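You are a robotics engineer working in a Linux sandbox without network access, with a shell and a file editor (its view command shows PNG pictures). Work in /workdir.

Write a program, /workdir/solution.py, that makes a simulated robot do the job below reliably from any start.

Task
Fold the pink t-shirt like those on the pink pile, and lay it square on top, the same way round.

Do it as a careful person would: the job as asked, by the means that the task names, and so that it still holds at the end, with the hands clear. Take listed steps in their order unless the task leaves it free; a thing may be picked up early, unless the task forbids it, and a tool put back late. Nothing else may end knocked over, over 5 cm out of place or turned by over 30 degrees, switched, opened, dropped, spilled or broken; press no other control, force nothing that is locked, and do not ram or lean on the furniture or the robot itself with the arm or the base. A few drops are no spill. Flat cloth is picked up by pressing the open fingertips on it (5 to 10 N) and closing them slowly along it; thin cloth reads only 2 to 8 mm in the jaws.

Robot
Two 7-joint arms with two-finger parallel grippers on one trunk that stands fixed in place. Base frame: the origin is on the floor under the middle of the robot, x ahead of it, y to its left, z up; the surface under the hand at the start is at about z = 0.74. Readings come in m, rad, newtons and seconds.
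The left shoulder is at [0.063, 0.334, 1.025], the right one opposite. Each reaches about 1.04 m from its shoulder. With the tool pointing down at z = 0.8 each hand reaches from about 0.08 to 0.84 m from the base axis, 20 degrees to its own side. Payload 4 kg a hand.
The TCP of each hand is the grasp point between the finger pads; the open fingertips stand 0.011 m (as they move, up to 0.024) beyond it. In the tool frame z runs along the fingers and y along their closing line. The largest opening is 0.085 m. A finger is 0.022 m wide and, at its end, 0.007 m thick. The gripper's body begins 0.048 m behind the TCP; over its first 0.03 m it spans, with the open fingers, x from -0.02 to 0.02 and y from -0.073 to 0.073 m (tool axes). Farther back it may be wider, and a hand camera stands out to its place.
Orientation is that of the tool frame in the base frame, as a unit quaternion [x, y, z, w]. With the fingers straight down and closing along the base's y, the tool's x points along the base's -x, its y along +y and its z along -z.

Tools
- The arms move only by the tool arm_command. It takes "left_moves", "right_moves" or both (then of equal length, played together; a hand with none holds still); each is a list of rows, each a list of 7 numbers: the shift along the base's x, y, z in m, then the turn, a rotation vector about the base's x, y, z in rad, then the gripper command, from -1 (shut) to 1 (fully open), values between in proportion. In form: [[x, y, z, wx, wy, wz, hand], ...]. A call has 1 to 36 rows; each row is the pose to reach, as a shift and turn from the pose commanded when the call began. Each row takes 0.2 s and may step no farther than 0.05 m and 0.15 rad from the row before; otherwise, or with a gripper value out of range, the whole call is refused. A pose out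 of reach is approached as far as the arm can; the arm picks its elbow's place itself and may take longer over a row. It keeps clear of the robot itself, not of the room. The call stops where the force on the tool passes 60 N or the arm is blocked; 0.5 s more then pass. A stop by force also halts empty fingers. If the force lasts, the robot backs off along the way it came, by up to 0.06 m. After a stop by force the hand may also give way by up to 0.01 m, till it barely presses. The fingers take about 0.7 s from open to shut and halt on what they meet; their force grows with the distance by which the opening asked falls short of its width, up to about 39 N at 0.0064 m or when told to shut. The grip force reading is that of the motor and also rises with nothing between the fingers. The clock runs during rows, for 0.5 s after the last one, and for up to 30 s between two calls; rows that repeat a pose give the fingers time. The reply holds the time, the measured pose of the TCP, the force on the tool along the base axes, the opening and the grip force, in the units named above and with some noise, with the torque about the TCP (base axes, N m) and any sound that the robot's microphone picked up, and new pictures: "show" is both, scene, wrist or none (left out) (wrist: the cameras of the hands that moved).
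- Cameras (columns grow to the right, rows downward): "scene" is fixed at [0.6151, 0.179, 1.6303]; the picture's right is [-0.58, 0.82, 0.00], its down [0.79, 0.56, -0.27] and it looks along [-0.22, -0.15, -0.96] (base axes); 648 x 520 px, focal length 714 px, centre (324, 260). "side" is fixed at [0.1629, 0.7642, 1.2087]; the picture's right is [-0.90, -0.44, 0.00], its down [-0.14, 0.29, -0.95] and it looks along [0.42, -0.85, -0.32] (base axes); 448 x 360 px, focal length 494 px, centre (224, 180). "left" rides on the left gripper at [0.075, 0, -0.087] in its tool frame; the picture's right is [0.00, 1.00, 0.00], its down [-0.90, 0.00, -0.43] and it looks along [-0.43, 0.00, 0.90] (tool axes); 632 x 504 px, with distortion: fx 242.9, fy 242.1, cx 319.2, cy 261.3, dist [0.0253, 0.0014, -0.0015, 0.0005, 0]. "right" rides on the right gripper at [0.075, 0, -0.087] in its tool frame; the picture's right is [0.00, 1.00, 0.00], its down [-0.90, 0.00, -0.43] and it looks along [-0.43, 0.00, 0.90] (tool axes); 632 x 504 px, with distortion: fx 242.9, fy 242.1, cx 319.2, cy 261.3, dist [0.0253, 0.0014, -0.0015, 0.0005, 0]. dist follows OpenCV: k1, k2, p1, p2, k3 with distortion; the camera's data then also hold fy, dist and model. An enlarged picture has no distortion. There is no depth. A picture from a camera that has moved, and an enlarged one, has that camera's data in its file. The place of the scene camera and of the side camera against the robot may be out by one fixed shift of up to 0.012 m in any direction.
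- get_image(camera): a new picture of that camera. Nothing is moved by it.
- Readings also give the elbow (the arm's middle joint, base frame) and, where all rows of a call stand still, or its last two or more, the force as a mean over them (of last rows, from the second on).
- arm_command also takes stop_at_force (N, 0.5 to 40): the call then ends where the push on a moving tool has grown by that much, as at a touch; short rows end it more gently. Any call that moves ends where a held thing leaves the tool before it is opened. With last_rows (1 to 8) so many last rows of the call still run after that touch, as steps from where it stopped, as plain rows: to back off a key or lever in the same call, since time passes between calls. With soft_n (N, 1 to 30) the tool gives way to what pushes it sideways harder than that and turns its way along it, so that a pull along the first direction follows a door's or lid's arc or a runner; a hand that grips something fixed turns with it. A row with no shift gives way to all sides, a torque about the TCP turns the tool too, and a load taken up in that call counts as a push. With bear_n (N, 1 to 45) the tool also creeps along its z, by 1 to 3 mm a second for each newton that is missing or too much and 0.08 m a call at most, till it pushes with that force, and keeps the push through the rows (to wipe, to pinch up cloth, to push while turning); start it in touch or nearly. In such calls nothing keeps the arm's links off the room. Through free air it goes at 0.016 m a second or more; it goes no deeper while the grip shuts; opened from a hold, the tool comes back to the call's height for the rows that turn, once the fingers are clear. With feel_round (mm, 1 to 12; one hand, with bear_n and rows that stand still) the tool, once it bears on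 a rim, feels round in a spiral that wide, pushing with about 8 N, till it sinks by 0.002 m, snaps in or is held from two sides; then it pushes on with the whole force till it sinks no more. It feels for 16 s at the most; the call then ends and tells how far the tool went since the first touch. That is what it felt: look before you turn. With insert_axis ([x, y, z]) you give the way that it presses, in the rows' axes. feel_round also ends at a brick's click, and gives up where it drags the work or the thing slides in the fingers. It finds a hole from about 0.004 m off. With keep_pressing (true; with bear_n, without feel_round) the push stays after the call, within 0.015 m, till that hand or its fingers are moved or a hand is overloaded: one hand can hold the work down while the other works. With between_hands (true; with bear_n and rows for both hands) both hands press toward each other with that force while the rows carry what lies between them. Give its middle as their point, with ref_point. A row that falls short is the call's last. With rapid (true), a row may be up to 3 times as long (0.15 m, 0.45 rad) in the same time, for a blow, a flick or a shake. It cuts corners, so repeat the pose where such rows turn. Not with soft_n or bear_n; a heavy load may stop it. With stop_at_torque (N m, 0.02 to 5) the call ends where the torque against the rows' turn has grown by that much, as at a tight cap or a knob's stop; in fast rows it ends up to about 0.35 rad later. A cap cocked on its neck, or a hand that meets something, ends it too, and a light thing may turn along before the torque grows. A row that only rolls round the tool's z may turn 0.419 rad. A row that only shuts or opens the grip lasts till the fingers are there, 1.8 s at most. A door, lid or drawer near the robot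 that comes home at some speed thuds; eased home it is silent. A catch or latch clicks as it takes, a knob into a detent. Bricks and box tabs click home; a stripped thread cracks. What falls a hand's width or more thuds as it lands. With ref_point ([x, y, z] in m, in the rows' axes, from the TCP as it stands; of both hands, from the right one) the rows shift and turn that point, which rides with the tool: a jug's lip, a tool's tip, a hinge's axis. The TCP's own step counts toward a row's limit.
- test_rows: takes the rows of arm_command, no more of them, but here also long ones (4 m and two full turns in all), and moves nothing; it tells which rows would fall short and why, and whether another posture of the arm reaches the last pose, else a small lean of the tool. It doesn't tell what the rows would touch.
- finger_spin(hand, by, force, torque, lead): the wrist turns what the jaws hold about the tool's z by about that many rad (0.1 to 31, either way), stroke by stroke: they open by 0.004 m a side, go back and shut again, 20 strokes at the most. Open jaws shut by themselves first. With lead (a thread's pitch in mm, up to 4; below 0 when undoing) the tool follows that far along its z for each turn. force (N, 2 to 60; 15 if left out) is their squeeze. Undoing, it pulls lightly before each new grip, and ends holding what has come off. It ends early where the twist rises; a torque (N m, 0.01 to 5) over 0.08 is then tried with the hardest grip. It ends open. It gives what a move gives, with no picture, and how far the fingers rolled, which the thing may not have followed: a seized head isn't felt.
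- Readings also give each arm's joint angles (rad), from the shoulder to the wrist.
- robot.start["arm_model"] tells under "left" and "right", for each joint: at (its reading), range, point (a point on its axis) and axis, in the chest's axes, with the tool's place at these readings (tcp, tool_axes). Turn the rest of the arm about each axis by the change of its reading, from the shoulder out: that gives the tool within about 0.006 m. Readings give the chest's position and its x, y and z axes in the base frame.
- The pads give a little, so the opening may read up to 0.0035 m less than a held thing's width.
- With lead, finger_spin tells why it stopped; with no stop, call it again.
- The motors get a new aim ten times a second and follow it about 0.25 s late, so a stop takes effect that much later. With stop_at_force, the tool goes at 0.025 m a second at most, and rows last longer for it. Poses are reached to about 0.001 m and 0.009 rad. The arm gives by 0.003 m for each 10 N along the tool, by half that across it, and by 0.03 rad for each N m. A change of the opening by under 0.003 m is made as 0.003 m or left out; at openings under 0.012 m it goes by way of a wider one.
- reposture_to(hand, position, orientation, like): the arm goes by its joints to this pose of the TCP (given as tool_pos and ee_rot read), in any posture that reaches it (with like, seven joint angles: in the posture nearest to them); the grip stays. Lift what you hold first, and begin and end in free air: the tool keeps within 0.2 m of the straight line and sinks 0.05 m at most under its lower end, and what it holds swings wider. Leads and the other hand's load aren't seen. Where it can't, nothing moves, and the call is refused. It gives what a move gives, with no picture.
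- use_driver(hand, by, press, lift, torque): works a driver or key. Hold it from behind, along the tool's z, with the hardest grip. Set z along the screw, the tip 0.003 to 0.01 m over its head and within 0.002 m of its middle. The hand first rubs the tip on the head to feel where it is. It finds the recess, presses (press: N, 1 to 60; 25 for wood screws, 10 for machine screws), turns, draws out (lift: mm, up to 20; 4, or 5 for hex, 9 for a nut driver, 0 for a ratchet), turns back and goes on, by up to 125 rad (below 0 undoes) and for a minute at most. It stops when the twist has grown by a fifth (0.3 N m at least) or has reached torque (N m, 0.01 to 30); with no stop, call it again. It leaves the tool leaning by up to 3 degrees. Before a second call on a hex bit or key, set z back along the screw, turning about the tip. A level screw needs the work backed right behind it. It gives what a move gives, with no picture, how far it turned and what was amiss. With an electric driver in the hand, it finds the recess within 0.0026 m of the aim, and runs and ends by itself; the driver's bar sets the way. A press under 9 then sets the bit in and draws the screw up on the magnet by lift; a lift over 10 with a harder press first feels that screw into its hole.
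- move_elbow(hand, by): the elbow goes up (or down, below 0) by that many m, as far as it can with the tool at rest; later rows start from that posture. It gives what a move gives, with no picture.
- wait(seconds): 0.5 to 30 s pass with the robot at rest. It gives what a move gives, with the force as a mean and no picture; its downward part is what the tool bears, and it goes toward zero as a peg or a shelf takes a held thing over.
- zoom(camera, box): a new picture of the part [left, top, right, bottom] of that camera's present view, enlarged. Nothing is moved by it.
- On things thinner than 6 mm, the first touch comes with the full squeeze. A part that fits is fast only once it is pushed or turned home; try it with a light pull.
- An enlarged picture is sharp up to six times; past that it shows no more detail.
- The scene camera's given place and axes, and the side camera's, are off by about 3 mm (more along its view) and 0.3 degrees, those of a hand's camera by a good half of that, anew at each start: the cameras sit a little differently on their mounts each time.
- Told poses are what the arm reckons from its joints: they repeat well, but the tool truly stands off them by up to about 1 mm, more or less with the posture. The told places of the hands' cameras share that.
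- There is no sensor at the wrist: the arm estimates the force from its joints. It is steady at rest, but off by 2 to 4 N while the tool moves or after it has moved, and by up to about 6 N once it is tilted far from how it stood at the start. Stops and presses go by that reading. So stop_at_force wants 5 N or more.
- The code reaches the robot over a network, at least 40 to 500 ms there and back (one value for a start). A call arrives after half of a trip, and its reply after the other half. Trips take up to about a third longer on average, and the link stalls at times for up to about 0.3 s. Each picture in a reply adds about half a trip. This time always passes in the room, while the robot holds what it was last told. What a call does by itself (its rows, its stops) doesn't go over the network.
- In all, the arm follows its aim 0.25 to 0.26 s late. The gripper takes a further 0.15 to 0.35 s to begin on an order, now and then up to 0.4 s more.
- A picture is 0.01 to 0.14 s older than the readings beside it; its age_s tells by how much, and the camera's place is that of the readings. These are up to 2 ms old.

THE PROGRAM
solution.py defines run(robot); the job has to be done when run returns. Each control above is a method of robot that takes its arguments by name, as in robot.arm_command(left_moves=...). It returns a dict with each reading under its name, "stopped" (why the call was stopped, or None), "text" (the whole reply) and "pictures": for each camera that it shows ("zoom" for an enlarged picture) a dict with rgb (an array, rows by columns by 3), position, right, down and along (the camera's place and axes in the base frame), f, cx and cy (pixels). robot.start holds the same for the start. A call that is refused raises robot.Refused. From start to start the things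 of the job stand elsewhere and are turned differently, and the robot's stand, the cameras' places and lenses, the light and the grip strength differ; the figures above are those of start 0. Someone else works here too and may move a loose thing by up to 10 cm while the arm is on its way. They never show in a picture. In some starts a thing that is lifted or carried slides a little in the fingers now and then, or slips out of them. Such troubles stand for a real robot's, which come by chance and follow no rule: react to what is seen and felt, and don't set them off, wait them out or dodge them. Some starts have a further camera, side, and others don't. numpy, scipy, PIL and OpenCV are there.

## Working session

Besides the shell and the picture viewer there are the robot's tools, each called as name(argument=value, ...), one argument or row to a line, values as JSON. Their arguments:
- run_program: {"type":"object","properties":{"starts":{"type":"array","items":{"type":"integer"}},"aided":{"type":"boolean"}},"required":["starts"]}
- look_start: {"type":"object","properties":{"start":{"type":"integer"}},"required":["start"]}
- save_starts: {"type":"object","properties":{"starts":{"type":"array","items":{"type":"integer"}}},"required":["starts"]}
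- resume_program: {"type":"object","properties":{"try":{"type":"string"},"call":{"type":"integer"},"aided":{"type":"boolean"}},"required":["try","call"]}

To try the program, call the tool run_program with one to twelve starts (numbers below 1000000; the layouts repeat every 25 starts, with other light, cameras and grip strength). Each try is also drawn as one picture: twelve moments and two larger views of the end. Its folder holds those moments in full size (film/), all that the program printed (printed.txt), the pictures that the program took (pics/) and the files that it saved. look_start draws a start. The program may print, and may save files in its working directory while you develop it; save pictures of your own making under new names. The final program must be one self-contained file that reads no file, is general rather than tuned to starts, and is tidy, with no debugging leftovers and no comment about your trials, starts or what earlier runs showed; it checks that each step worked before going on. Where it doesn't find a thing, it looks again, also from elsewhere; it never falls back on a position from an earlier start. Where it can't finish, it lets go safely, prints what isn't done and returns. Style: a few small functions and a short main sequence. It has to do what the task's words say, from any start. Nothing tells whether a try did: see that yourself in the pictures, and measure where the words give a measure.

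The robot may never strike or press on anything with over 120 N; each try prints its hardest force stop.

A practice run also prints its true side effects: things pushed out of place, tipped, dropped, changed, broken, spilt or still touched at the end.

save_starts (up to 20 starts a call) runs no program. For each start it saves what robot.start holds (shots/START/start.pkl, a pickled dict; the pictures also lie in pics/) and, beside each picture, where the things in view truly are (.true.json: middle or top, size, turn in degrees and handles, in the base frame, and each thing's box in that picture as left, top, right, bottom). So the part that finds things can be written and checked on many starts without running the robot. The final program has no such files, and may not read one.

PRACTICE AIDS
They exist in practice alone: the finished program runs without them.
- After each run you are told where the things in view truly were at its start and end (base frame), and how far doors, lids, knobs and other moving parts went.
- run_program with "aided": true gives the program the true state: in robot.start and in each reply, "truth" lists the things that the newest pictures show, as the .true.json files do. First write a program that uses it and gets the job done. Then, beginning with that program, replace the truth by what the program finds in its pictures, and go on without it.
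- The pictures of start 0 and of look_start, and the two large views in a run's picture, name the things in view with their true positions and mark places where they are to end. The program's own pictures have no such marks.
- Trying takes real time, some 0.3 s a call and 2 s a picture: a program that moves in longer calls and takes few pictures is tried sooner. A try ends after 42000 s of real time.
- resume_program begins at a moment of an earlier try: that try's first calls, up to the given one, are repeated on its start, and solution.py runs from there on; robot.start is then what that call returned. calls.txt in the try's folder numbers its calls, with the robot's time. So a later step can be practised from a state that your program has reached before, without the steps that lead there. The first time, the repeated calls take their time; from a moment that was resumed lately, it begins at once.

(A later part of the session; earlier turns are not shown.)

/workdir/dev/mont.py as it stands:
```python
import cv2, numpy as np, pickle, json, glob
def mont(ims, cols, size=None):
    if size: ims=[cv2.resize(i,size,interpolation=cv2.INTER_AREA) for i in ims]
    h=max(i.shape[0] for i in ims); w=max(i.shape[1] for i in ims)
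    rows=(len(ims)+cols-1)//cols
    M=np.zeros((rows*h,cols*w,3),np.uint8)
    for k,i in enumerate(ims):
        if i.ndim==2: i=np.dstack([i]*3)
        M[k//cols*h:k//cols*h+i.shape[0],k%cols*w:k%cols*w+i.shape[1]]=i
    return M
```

View /workdir/tmp/all_scene.png

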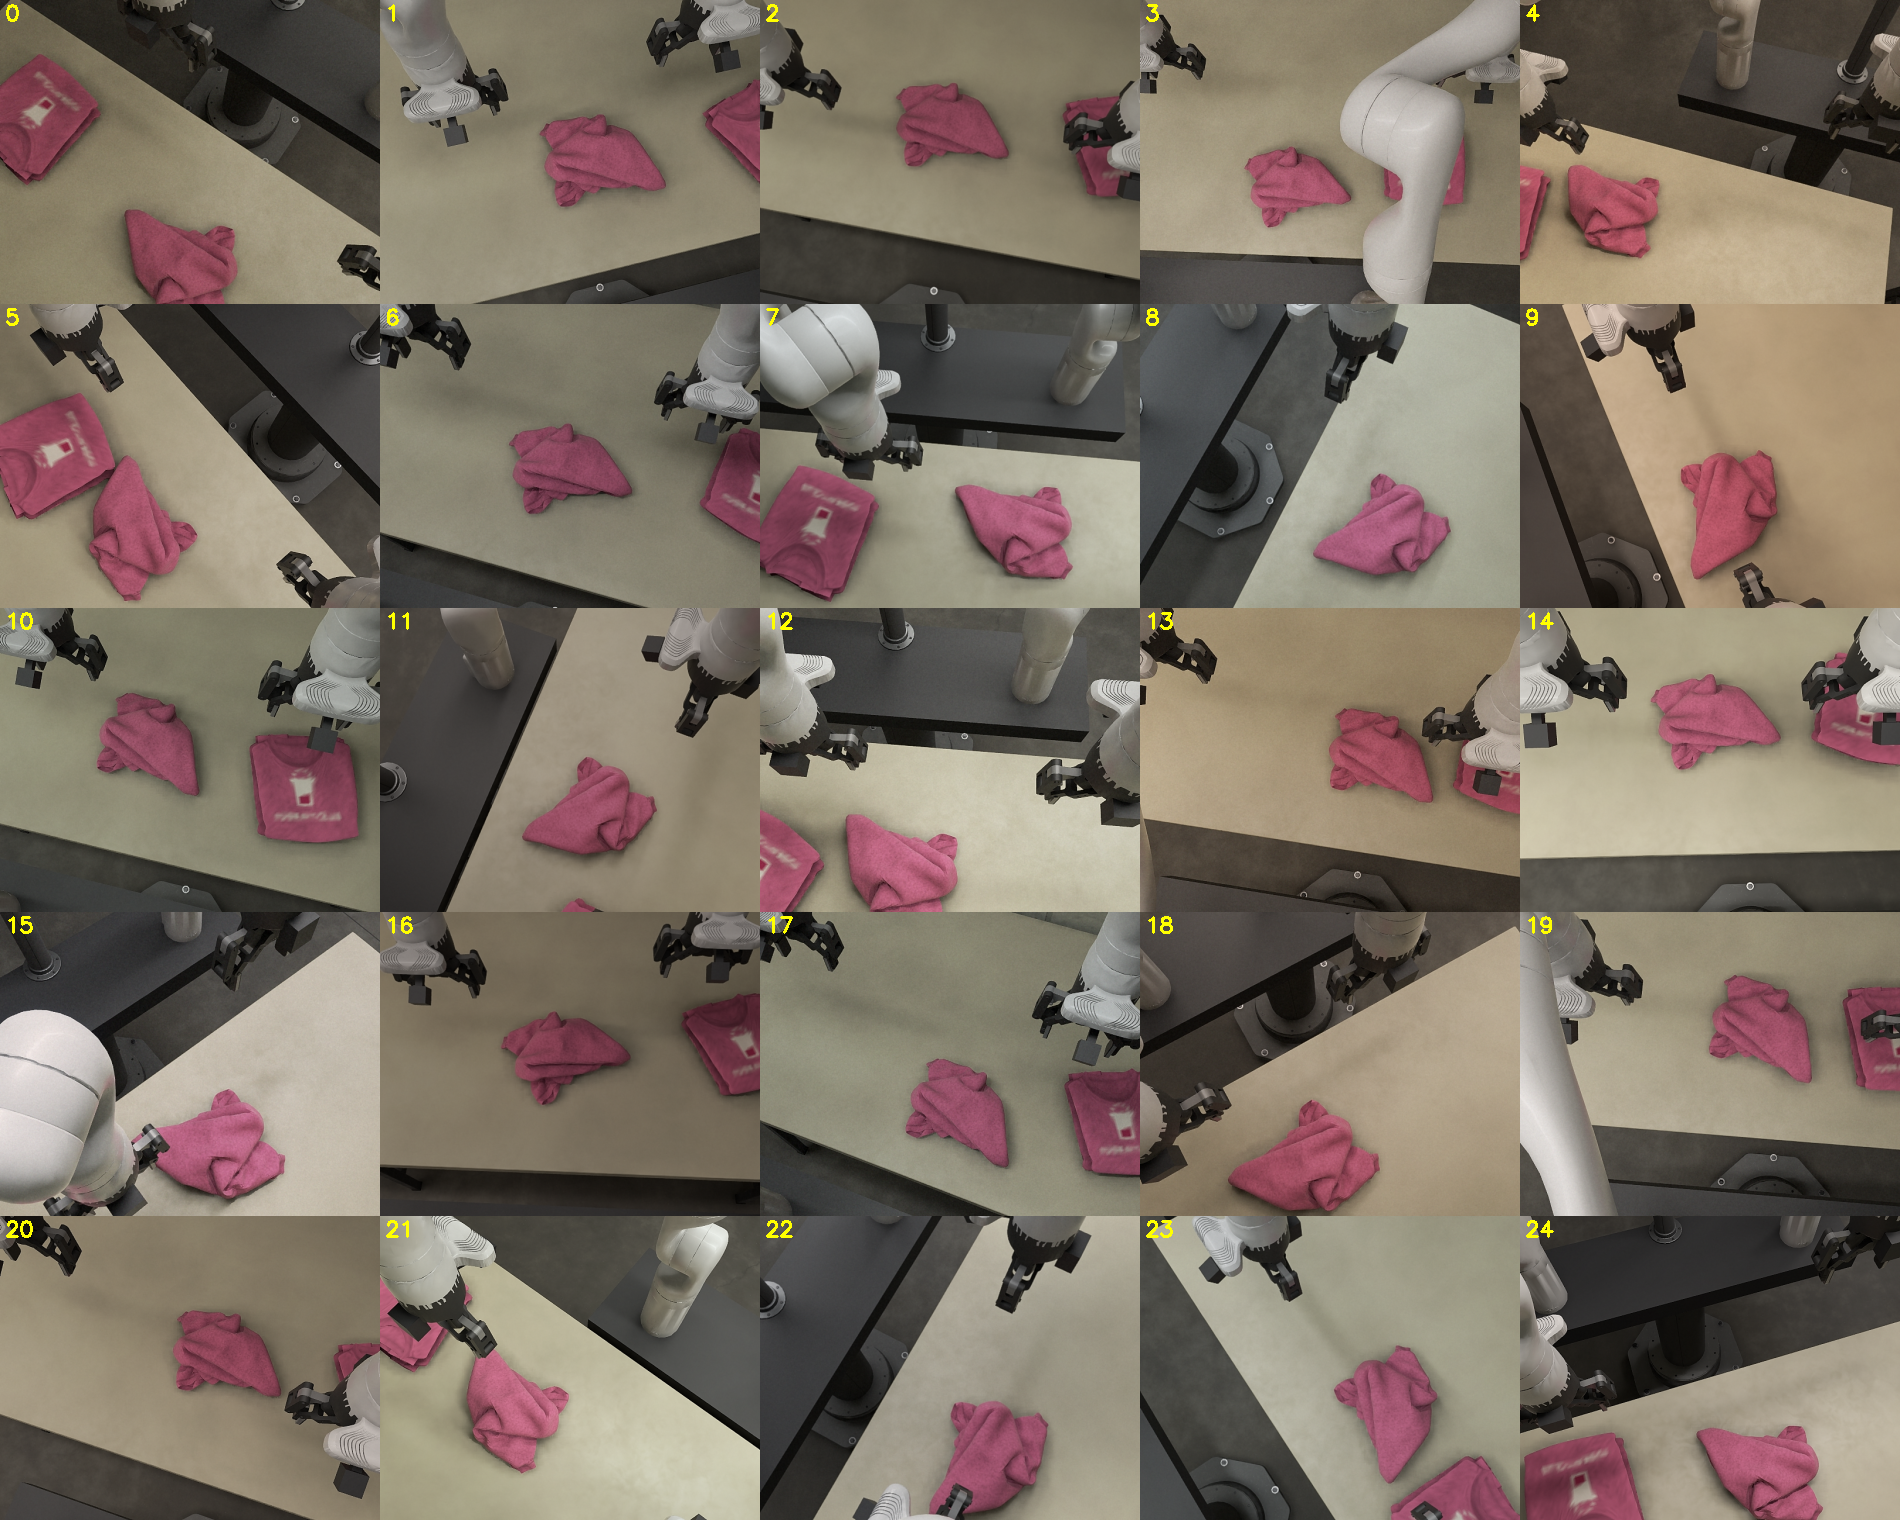

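View /workdir/tmp/all_right.png

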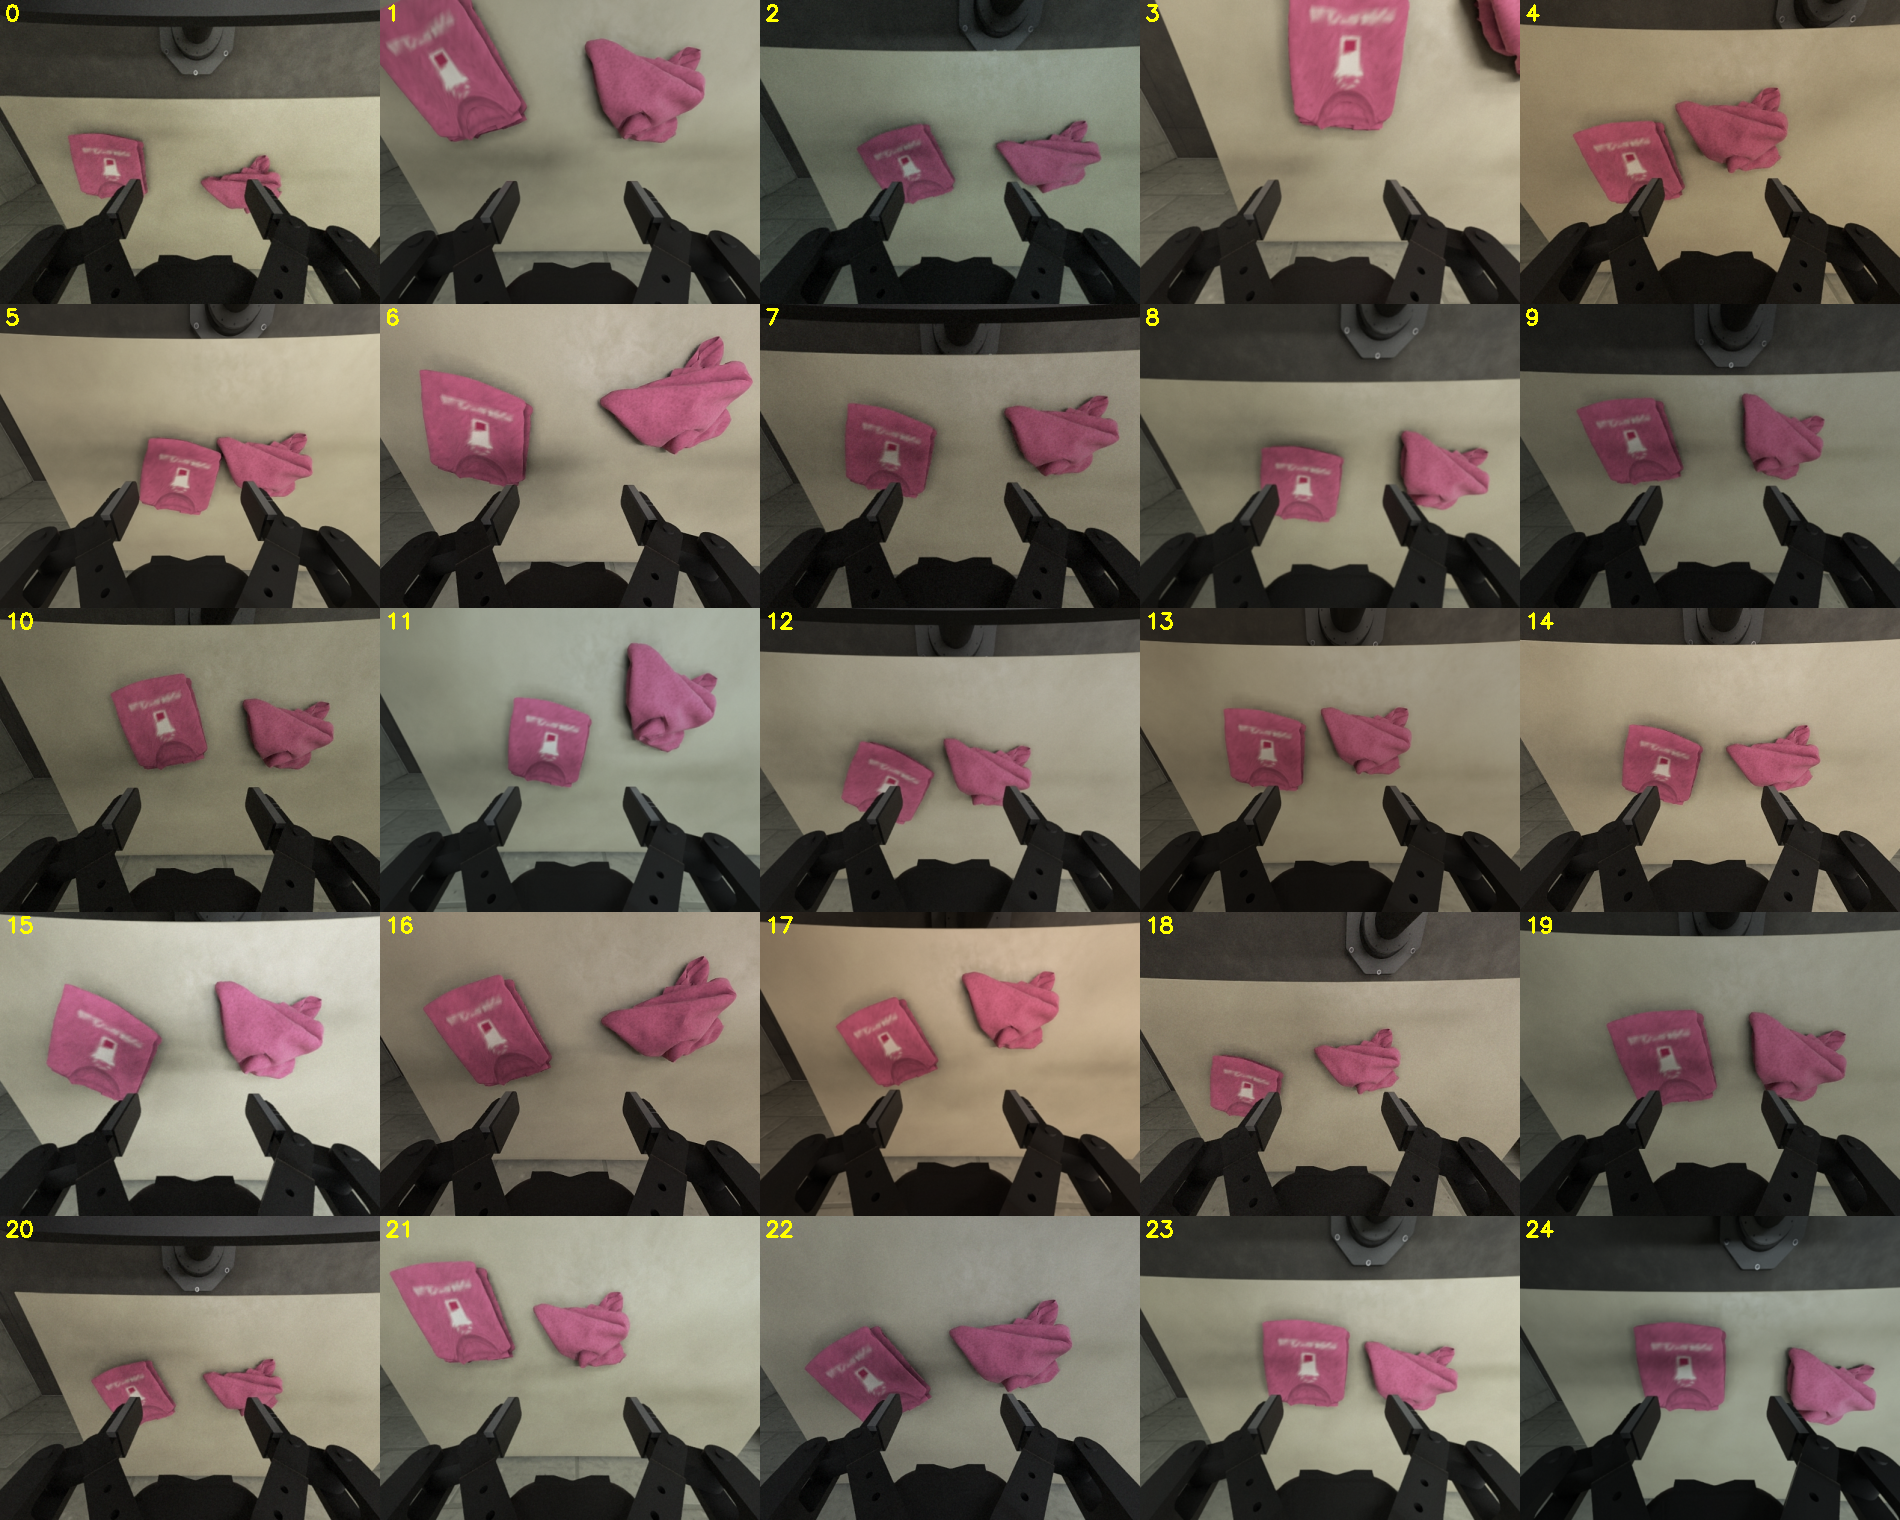

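```bash
cd /workdir; cat > dev/base.py <<'E'
import time, json, pickle
import numpy as np, cv2
from scipy.spatial.transform import Rotation as Rot

DOWN = Rot.from_quat([0, 1, 0, 0])
def tool(yaw=0.0, tilt=(0, 0, 0)):
    return Rot.from_rotvec(tilt) * Rot.from_rotvec([0, 0, yaw]) * DOWN

class Bot:
    def __init__(s, robot):
        s.r = robot; s.last = robot.start; s.n = 0
        s.grip = {h: (1.0 if s.last[h+'_grip_width'] > 0.07 else -1.0 if s.last[h+'_grip_width']<0.015 else s.last[h+'_grip_width']/0.0425-1) for h in ('left', 'right')}
        s.t0 = time.time()
    def pos(s, h): return np.array(s.last[h + '_tool_pos'], float)
    def rot(s, h): return Rot.from_quat(s.last[h + '_ee_rot'])
    def log(s, tag):
        L = s.last
        print(f"[{tag}] t={L['clock']:.1f} real={time.time()-s.t0:.0f} stop={L['stopped']}", *[f"{h[0]}:{np.round(L[h+'_tool_pos'],3)} F{np.round(L[h+'_force'],1)} w{L[h+'_grip_width']:.4f}" for h in ('left','right') if h+'_tool_pos' in L], flush=True)
        if L.get('truth'):
            for t in L['truth']:
                if 'own_corners' in t: print('    truth', {k: t[k] for k in t if k not in ('name','box')})
    def path(s, tag='', show='none', **kw):
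        """kw: left/right = list of (pos, rot, grip) per row"""
        opts = {k: v for k, v in kw.items() if k not in ('left', 'right')}
        hands = [h for h in ('left', 'right') if kw.get(h)]
        n = len(kw[hands[0]])
        for a in range(0, n, 36):
            args = {}
            for h in hands:
                p0, r0 = s.pos(h), s.rot(h)
                args[h + '_moves'] = [[*map(float, p - p0), *map(float, (r * r0.inv()).as_rotvec()), float(g)] for p, r, g in kw[h][a:a + 36]]
                s.grip[h] = args[h + '_moves'][-1][6]
            if show != 'none' and a + 36 >= n: args['show'] = show
            s.last = {**s.last, 'truth': None, **s.r.arm_command(**args, **opts)}
            s.log(tag)
            if s.last['stopped']: break
        return s.last
    def move(s, tag='', step=0.045, turn=0.14, hold=0, rows=1, **kw):
        goal = {}
        for h in ('left', 'right'):
            if kw.get(h) is not None:
                p, r, g = (list(kw.pop(h)) + [None, None])[:3]
                goal[h] = (s.pos(h) if p is None else np.array(p, float), s.rot(h) if r is None else r, s.grip[h] if g is None else g)
        n = max([rows] + [int(np.ceil(max(np.linalg.norm(p - s.pos(h)) / step, (r * s.rot(h).inv()).magnitude() / turn))) for h, (p, r, g) in goal.items()])
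        for h, (p, r, g) in goal.items():
            p0, r0, g0 = s.pos(h), s.rot(h), s.grip[h]
            w = (r * r0.inv()).as_rotvec()
            kw[h] = [(p0 + (p - p0) * u, Rot.from_rotvec(w * u) * r0, g0 + (g - g0) * u) for u in list(np.arange(1, n + 1) / n) + [1] * hold]
        return s.path(tag, **kw)
    def pic(s, cam, box=None):
        rep = s.r.get_image(camera=cam) if box is None else s.r.zoom(camera=cam, box=list(box))
        if rep.get('truth'):
            for t in rep['truth']:
                if 'own_corners' in t: print('    truth', {k: t[k] for k in t if k not in ('name','box')})
        return rep['pictures'][cam if box is None else 'zoom']

def project(pic, P):
    d = np.asarray(P, float) - pic['position']
    x, y = d @ pic['right'] / (d @ pic['along']), d @ pic['down'] / (d @ pic['along'])
    if pic.get('dist') is not None:
        k1, k2, p1, p2, k3 = pic['dist']; r2 = x * x + y * y
        k = 1 + r2 * (k1 + r2 * (k2 + r2 * k3))
        x, y = x * k + 2 * p1 * x * y + p2 * (r2 + 2 * x * x), y * k + p1 * (r2 + 2 * y * y) + 2 * p2 * x * y
    return np.stack([pic['cx'] + pic['f'] * x, pic['cy'] + pic.get('fy', pic['f']) * y], -1)
E
cat > dev/e1.py <<'E'
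def run(robot):
    b = Bot(robot)
    b.move('look', left=([0.55, 0.16, 1.2], tool(0, (0, 0.3, 0))), right=([0.55, -0.29, 1.0], tool(0, (0, 0.3, 0))))
    print(b.last['text'])
    for cam, c, r in (('left', [0.6, 0.15, 0.76], 0.2), ('right', [0.54, -0.286, 0.78], 0.17)):
        p = b.pic(cam)
        uv = project(p, [np.array(c) + [dx, dy, 0] for dx in (-r, r) for dy in (-r, r)])
        z = b.pic(cam, [*map(int, uv.min(0)), *map(int, uv.max(0))])
        print({k: (v.shape if k == 'rgb' else v) for k, v in z.items()})
        b.log('pic')
    b.move('over', left=([0.665, 0.265, 0.82], tool(0), 0.2), right=([0.45, -0.35, 1.1], tool(0)))
    b.move('touch', left=([0.665, 0.265, 0.74], tool(0)), step=0.01, stop_at_force=6)
    print(b.last['text'])
    b.move('pinch', left=(None, None, -1), rows=8, hold=2, bear_n=7, show='wrist')
    print(b.last['text'])
    b.move('lift', left=([0.55, 0.25, 1.4], None), hold=4, show='both')
    print(b.last['text'])
    b.move('aim', right=([0.45, -0.3, 1.1], tool(0, (1.4, 0, 0))), show='wrist')
    b.pic('side')
    b.log('end')
E
cat dev/base.py dev/e1.py > solution.py
```

```text
(no output)
```

run_program(
  starts=[0],
  aided=true,
)

```text
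start 0: the program ran to its end; ended at 23 s after 11 calls; force stops 0; side effects: club tee is still touched; picture: runs/003_start0/film.png
truly, at the start (base frame, m): pink t-shirt middle [0.614, 0.156, 0.766], its own corners (two of the hem, then the upper outer ends) [[0.564, 0.162, 0.742], [0.624, 0.145, 0.767], [0.502, 0.214, 0.742], [0.61, 0.068, 0.741]], the middle of its top edge [0.661, 0.273, 0.743], 20% lying open; folded pink t-shirt middle [0.54, -0.286, 0.771], turned -95.0 degrees
truly, at the end (base frame, m): pink t-shirt middle [0.602, 0.254, 0.957], its own corners (two of the hem, then the upper outer ends) [[0.613, 0.219, 0.742], [0.58, 0.259, 0.742], [0.501, 0.221, 0.967], [0.576, 0.315, 0.889]], the middle of its top edge [0.584, 0.256, 1.164], 10% lying open; folded pink t-shirt middle [0.54, -0.286, 0.771], turned -95.0 degrees; folded pink t-shirt middle [0.549, -0.287, 0.75], turned -98.0 degrees
0053 r:[ 0.45  -0.349  1.1  ] F[-0.7  2.3 -0.5] w0.0851
    truth {'centre': [0.602, 0.254, 0.957], 'corners': [[0.506, 0.232, 0.977], [0.511, 0.213, 0.957], [0.685, 0.2, 0.836], [0.647, 0.329, 0.895]], 'top_z': 1.187, 'own_corners': [[0.613, 0.219, 0.742], [0.58, 0.259, 0.742], [0.5, 0.222, 0.967], [0.576, 0.317, 0.889]], 'lies_open': 0.1, 'neck': [0.584, 0.256, 1.164]}
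clock: 20.2
left_tool_pos: [0.5864, 0.256, 1.1888]
left_ee_rot: [0.0, 1.0, 0.0, 0.003]
left_force: [0.2, 0.5, 1.9]
left_torque: [-0.2, 0.0, 0.11]
left_grip_width: 0.0053
left_grasp_force: 5.0
left_joint angles: [0.384, 0.66, 0.862, 0.548, -0.555, 2.051, -3.061]
left_elbow: [0.305, 0.239, 1.355]
left hand out of reach, approached as far as the arm can: row 11 (row 11: joint 6, 7 at its end (1 is at the shoulder); short by 0.041 m and 0.0 rad)
right_tool_pos: [0.4501, -0.349, 1.1002]
right_ee_rot: [0.0, 1.0, 0.0, 0.001]
right_force: [-0.7, 2.3, -0.5]
right_torque: [-0.51, -0.43, 0.06]
right_grip_width: 0.0851
right_grasp_force: 0.1
right_joint angles: [-0.504, 0.23, -0.585, 1.463, 0.126, 1.485, 3.063]
right_elbow: [0.1378, -0.38, 1.4351]
left joints allow a turn about the tool's z of: [6.283, 0.0]
chest position: [0.0002, 0.0001, 1.0248]
chest axes: [[1.0, 0.0, 0.0], [0.0, 1.0, 0.0], [0.0, 0.0, 1.0]]
[aim] t=23.2 real=301 stop=None l:[0.586 0.256 1.189] F[-0.4  1.3  1.2] w0.0053 r:[ 0.45  -0.3    1.101] F[4.4 2.5 0.3] w0.0851
    truth {'centre': [0.602, 0.254, 0.957], 'corners': [[0.507, 0.231, 0.977], [0.511, 0.211, 0.958], [0.686, 0.2, 0.837], [0.646, 0.328, 0.894]], 'top_z': 1.187, 'own_corners': [[0.613, 0.219, 0.742], [0.58, 0.259, 0.742], [0.501, 0.22, 0.967], [0.576, 0.315, 0.889]], 'lies_open': 0.1, 'neck': [0.584, 0.256, 1.164]}
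    truth {'centre': [0.602, 0.254, 0.957], 'corners': [[0.506, 0.231, 0.977], [0.511, 0.211, 0.958], [0.685, 0.2, 0.836], [0.646, 0.328, 0.894]], 'top_z': 1.187, 'own_corners': [[0.613, 0.219, 0.742], [0.58, 0.259, 0.742], [0.501, 0.221, 0.967], [0.576, 0.315, 0.889]], 'lies_open': 0.1, 'neck': [0.584, 0.256, 1.164]}
[end] t=23.2 real=302 stop=None l:[0.586 0.256 1.189] F[-0.4  1.3  1.2] w0.0053 r:[ 0.45  -0.3    1.101] F[4.4 2.5 0.3] w0.0851
    truth {'centre': [0.602, 0.254, 0.957], 'corners': [[0.507, 0.231, 0.977], [0.511, 0.211, 0.958], [0.686, 0.2, 0.837], [0.646, 0.328, 0.894]], 'top_z': 1.187, 'own_corners': [[0.613, 0.219, 0.742], [0.58, 0.259, 0.742], [0.501, 0.22, 0.967], [0.576, 0.315, 0.889]], 'lies_open': 0.1, 'neck': [0.584, 0.256, 1.164]}
```

```bash
cd /workdir; ls -R runs/003_start0 | head -60; cat runs/003_start0/calls.txt; grep -v truth runs/003_start0/printed.txt | cut -c1-260 | grep -E "^\[|^\{|reach|allow"
```

```text
runs/003_start0:
calls.txt
film
film.png
pics
printed.txt
solution.py

runs/003_start0/film:
00_0s.png
01_0s.png
02_6s.png
03_6s.png
04_6s.png
05_17s.png
06_17s.png
07_20s.png
08_20s.png
09_20s.png
10_23s.png
11_23s.png

runs/003_start0/pics:
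000_left.json
000_left.png
000_right.json
000_right.png
000_scene.json
000_scene.png
000_side.json
000_side.png
002_left.json
002_left.png
003_zoom.json
003_zoom.png
004_right.json
004_right.png
005_zoom.json
005_zoom.png
009_left.json
009_left.png
011_left.json
011_left.png
011_scene.json
011_scene.png
012_right.json
012_right.png
013_side.json
013_side.png
1 2.2 s arm_command
2 2.3 s get_image
3 2.4 s zoom
4 2.6 s get_image
5 2.7 s zoom
6 5.7 s arm_command
7 8.8 s arm_command
8 16.6 s arm_command
9 20.2 s arm_command
10 23.2 s arm_command
11 23.3 s get_image
[look] t=2.2 real=3 stop=None l:[0.528 0.244 1.15 ] F[ 1.  -4.2  0.1] w0.0851 r:[ 0.507 -0.225  1.021] F[ 0.6  0.7 -0.8] w0.0851
left hand out of reach, approached as far as the arm can: row 6 (row 6: joint 6, 7 at its end (1 is at the shoulder); short by 0.031 m and 0.035 rad)
left joints allow a turn about the tool's z of: [6.283, 0.0]
right joints allow a turn about the tool's z of: [6.283, -0.175]
{'position': array([0.4704, 0.2437, 1.2496]), 'right': array([ 0.0013,  1.    , -0.0036]), 'down': array([ 9.669e-01, -3.000e-04,  2.553e-01]), 'along': array([ 0.2553, -0.0039, -0.9669]), 'f': 652.6, 'cx': 448.8, 'cy': 279.0, 'age_s': 0.046, 'rgb': (504, 632,
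[pic] t=2.2 real=5 stop=None l:[0.528 0.244 1.15 ] F[ 1.  -4.2  0.1] w0.0851 r:[ 0.507 -0.225  1.021] F[ 0.6  0.7 -0.8] w0.0851
{'position': array([ 0.4526, -0.2235,  1.1223]), 'right': array([-3.0e-04,  1.0e+00, -4.7e-03]), 'down': array([0.9769, 0.0013, 0.2136]), 'along': array([ 0.2136, -0.0045, -0.9769]), 'f': 532.3, 'cx': 419.4, 'cy': 261.9, 'age_s': 0.039, 'rgb': (504, 632, 3)}
[pic] t=2.2 real=7 stop=None l:[0.528 0.244 1.15 ] F[ 1.  -4.2  0.1] w0.0851 r:[ 0.507 -0.225  1.021] F[ 0.6  0.7 -0.8] w0.0851
[over] t=5.7 real=11 stop=None l:[0.665 0.264 0.82 ] F[ 0.1 -0.2  0.7] w0.0515 r:[ 0.45  -0.349  1.1  ] F[-0.7  2.5 -0.5] w0.0851
[touch] t=8.8 real=45 stop=stopped in row 8 (left hand): the force on the tool changed by as much as was asked; the commanded pose now lies on the row's line, as far along as the tool got l:[0.666 0.264 0.767] F[-0.7 -2.   3.9] w0.0515 r:[ 0.45  -0.349  1.1  ]
left joints allow a turn about the tool's z of: [6.283, -0.349]
[pinch] t=16.6 real=209 stop=None l:[0.666 0.264 0.77 ] F[ 0.7 -0.4  7. ] w0.0060 r:[ 0.45  -0.349  1.1  ] F[-0.7  2.5 -0.4] w0.0851
left joints allow a turn about the tool's z of: [6.283, -0.349]
[lift] t=20.2 real=263 stop=None l:[0.586 0.256 1.189] F[0.2 0.5 1.9] w0.0053 r:[ 0.45  -0.349  1.1  ] F[-0.7  2.3 -0.5] w0.0851
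left hand out of reach, approached as far as the arm can: row 11 (row 11: joint 6, 7 at its end (1 is at the shoulder); short by 0.041 m and 0.0 rad)
left joints allow a turn about the tool's z of: [6.283, 0.0]
[aim] t=23.2 real=301 stop=None l:[0.586 0.256 1.189] F[-0.4  1.3  1.2] w0.0053 r:[ 0.45  -0.3    1.101] F[4.4 2.5 0.3] w0.0851
[end] t=23.2 real=302 stop=None l:[0.586 0.256 1.189] F[-0.4  1.3  1.2] w0.0053 r:[ 0.45  -0.3    1.101] F[4.4 2.5 0.3] w0.0851
```

View /workdir/runs/003_start0/film.png

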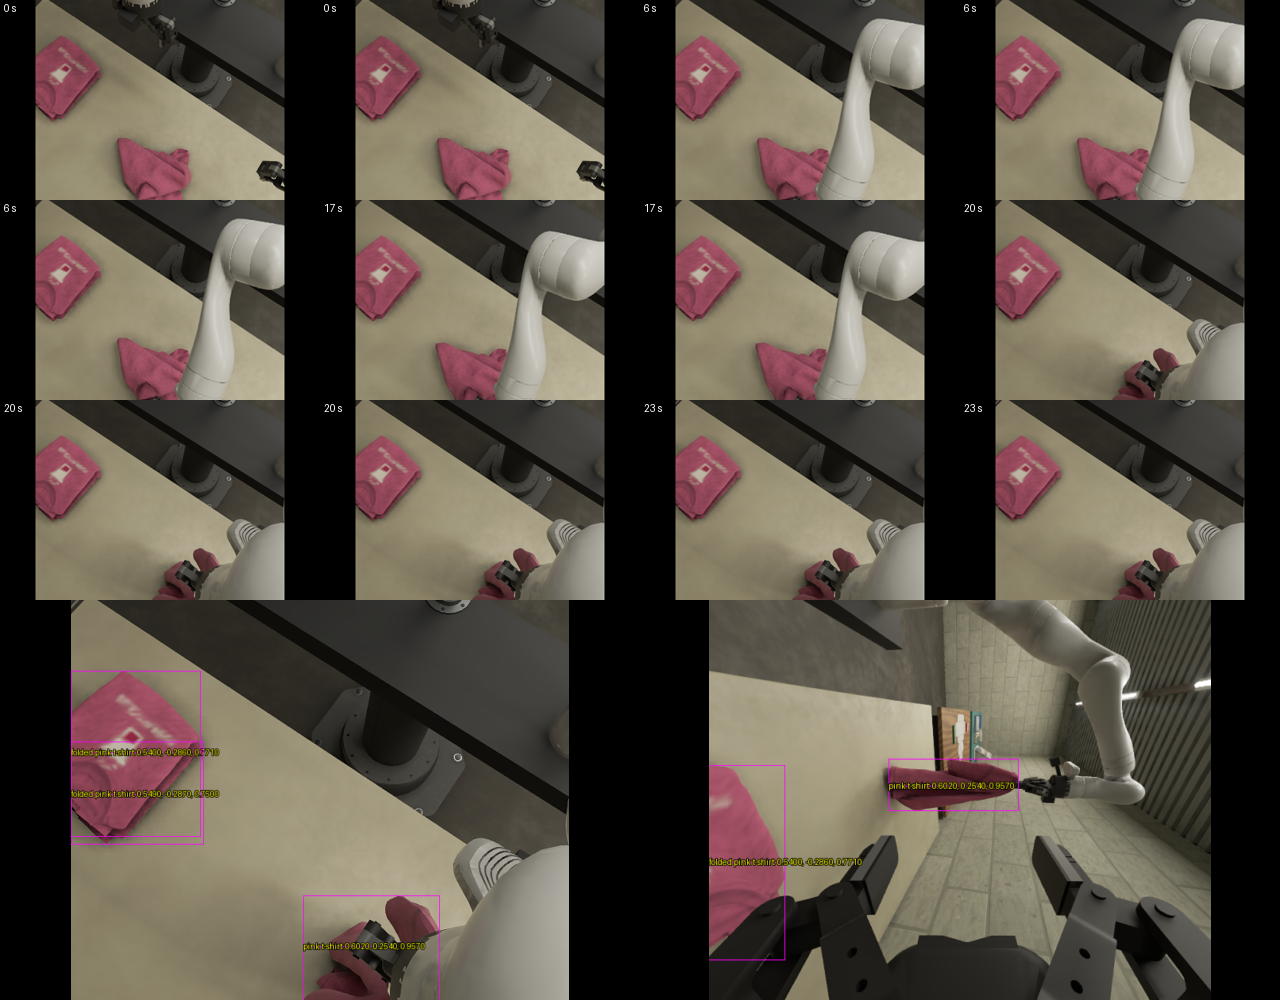

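```bash
cd /workdir; python3 - <<'E'
import sys; sys.path.insert(0,'dev')
from mont import *
d='runs/003_start0/pics/'
cv2.imwrite('tmp/a.png',mont([cv2.imread(d+n) for n in ['003_zoom.png','005_zoom.png','011_left.png','013_side.png']],2))
E
cat > dev/geo.py <<'E'
import sys; sys.path.insert(0,'/workdir/dev')
from mont import *
from base import project
def ortho(pic, x0=0.1,x1=1.2,y0=-1.1,y1=1.1,res=0.005,z=0.74):
    X,Y=np.meshgrid(np.arange(x1,x0,-res),np.arange(y1,y0,-res),indexing='ij')
    P=np.dstack([X,Y,np.full_like(X,z)])
    uv=project(pic,P).astype(np.float32)
    ok=((P-pic['position'])@pic['along'])>0.05
    im=cv2.remap(pic['rgb'],uv[...,0],uv[...,1],cv2.INTER_LINEAR)
    im[~ok]=0
    return im
def loadpic(f):
    p=json.load(open(f[:-4]+'.json'))
    p={k:(np.array(v) if isinstance(v,list) else v) for k,v in p.items()}
    p['rgb']=cv2.imread(f)[:,:,::-1].copy(); return p
E
python3 - <<'E'
import sys; sys.path.insert(0,'/workdir/dev')
from geo import *
ims=[]
for s in range(25):
    S=pickle.load(open(f'shots/{s}/start.pkl','rb'))
    o=np.max([ortho(S['pictures'][c],y0=-1.2,y1=1.1,res=0.006) for c in('left','right')],0)[:,:,::-1].copy()
    for x in np.arange(0.2,1.2,0.2): cv2.line(o,(0,int((1.2-x)/0.006)),(8,int((1.2-x)/0.006)),(0,255,255))
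    for y in (-1,-0.5,0,0.5,1): cv2.line(o,(int((1.1-y)/0.006),175),(int((1.1-y)/0.006),184),(0,255,255))
    for y in (0.334,-0.334): cv2.circle(o,(int((1.1-y)/0.006),int((1.2-0.063)/0.006)),int(0.73/0.006),(255,255,0))
    cv2.putText(o,str(s),(10,20),0,0.7,(0,255,255),2); ims.append(o)
cv2.imwrite('tmp/b.png',mont(ims,5))
E
```

```text
(no output)
```

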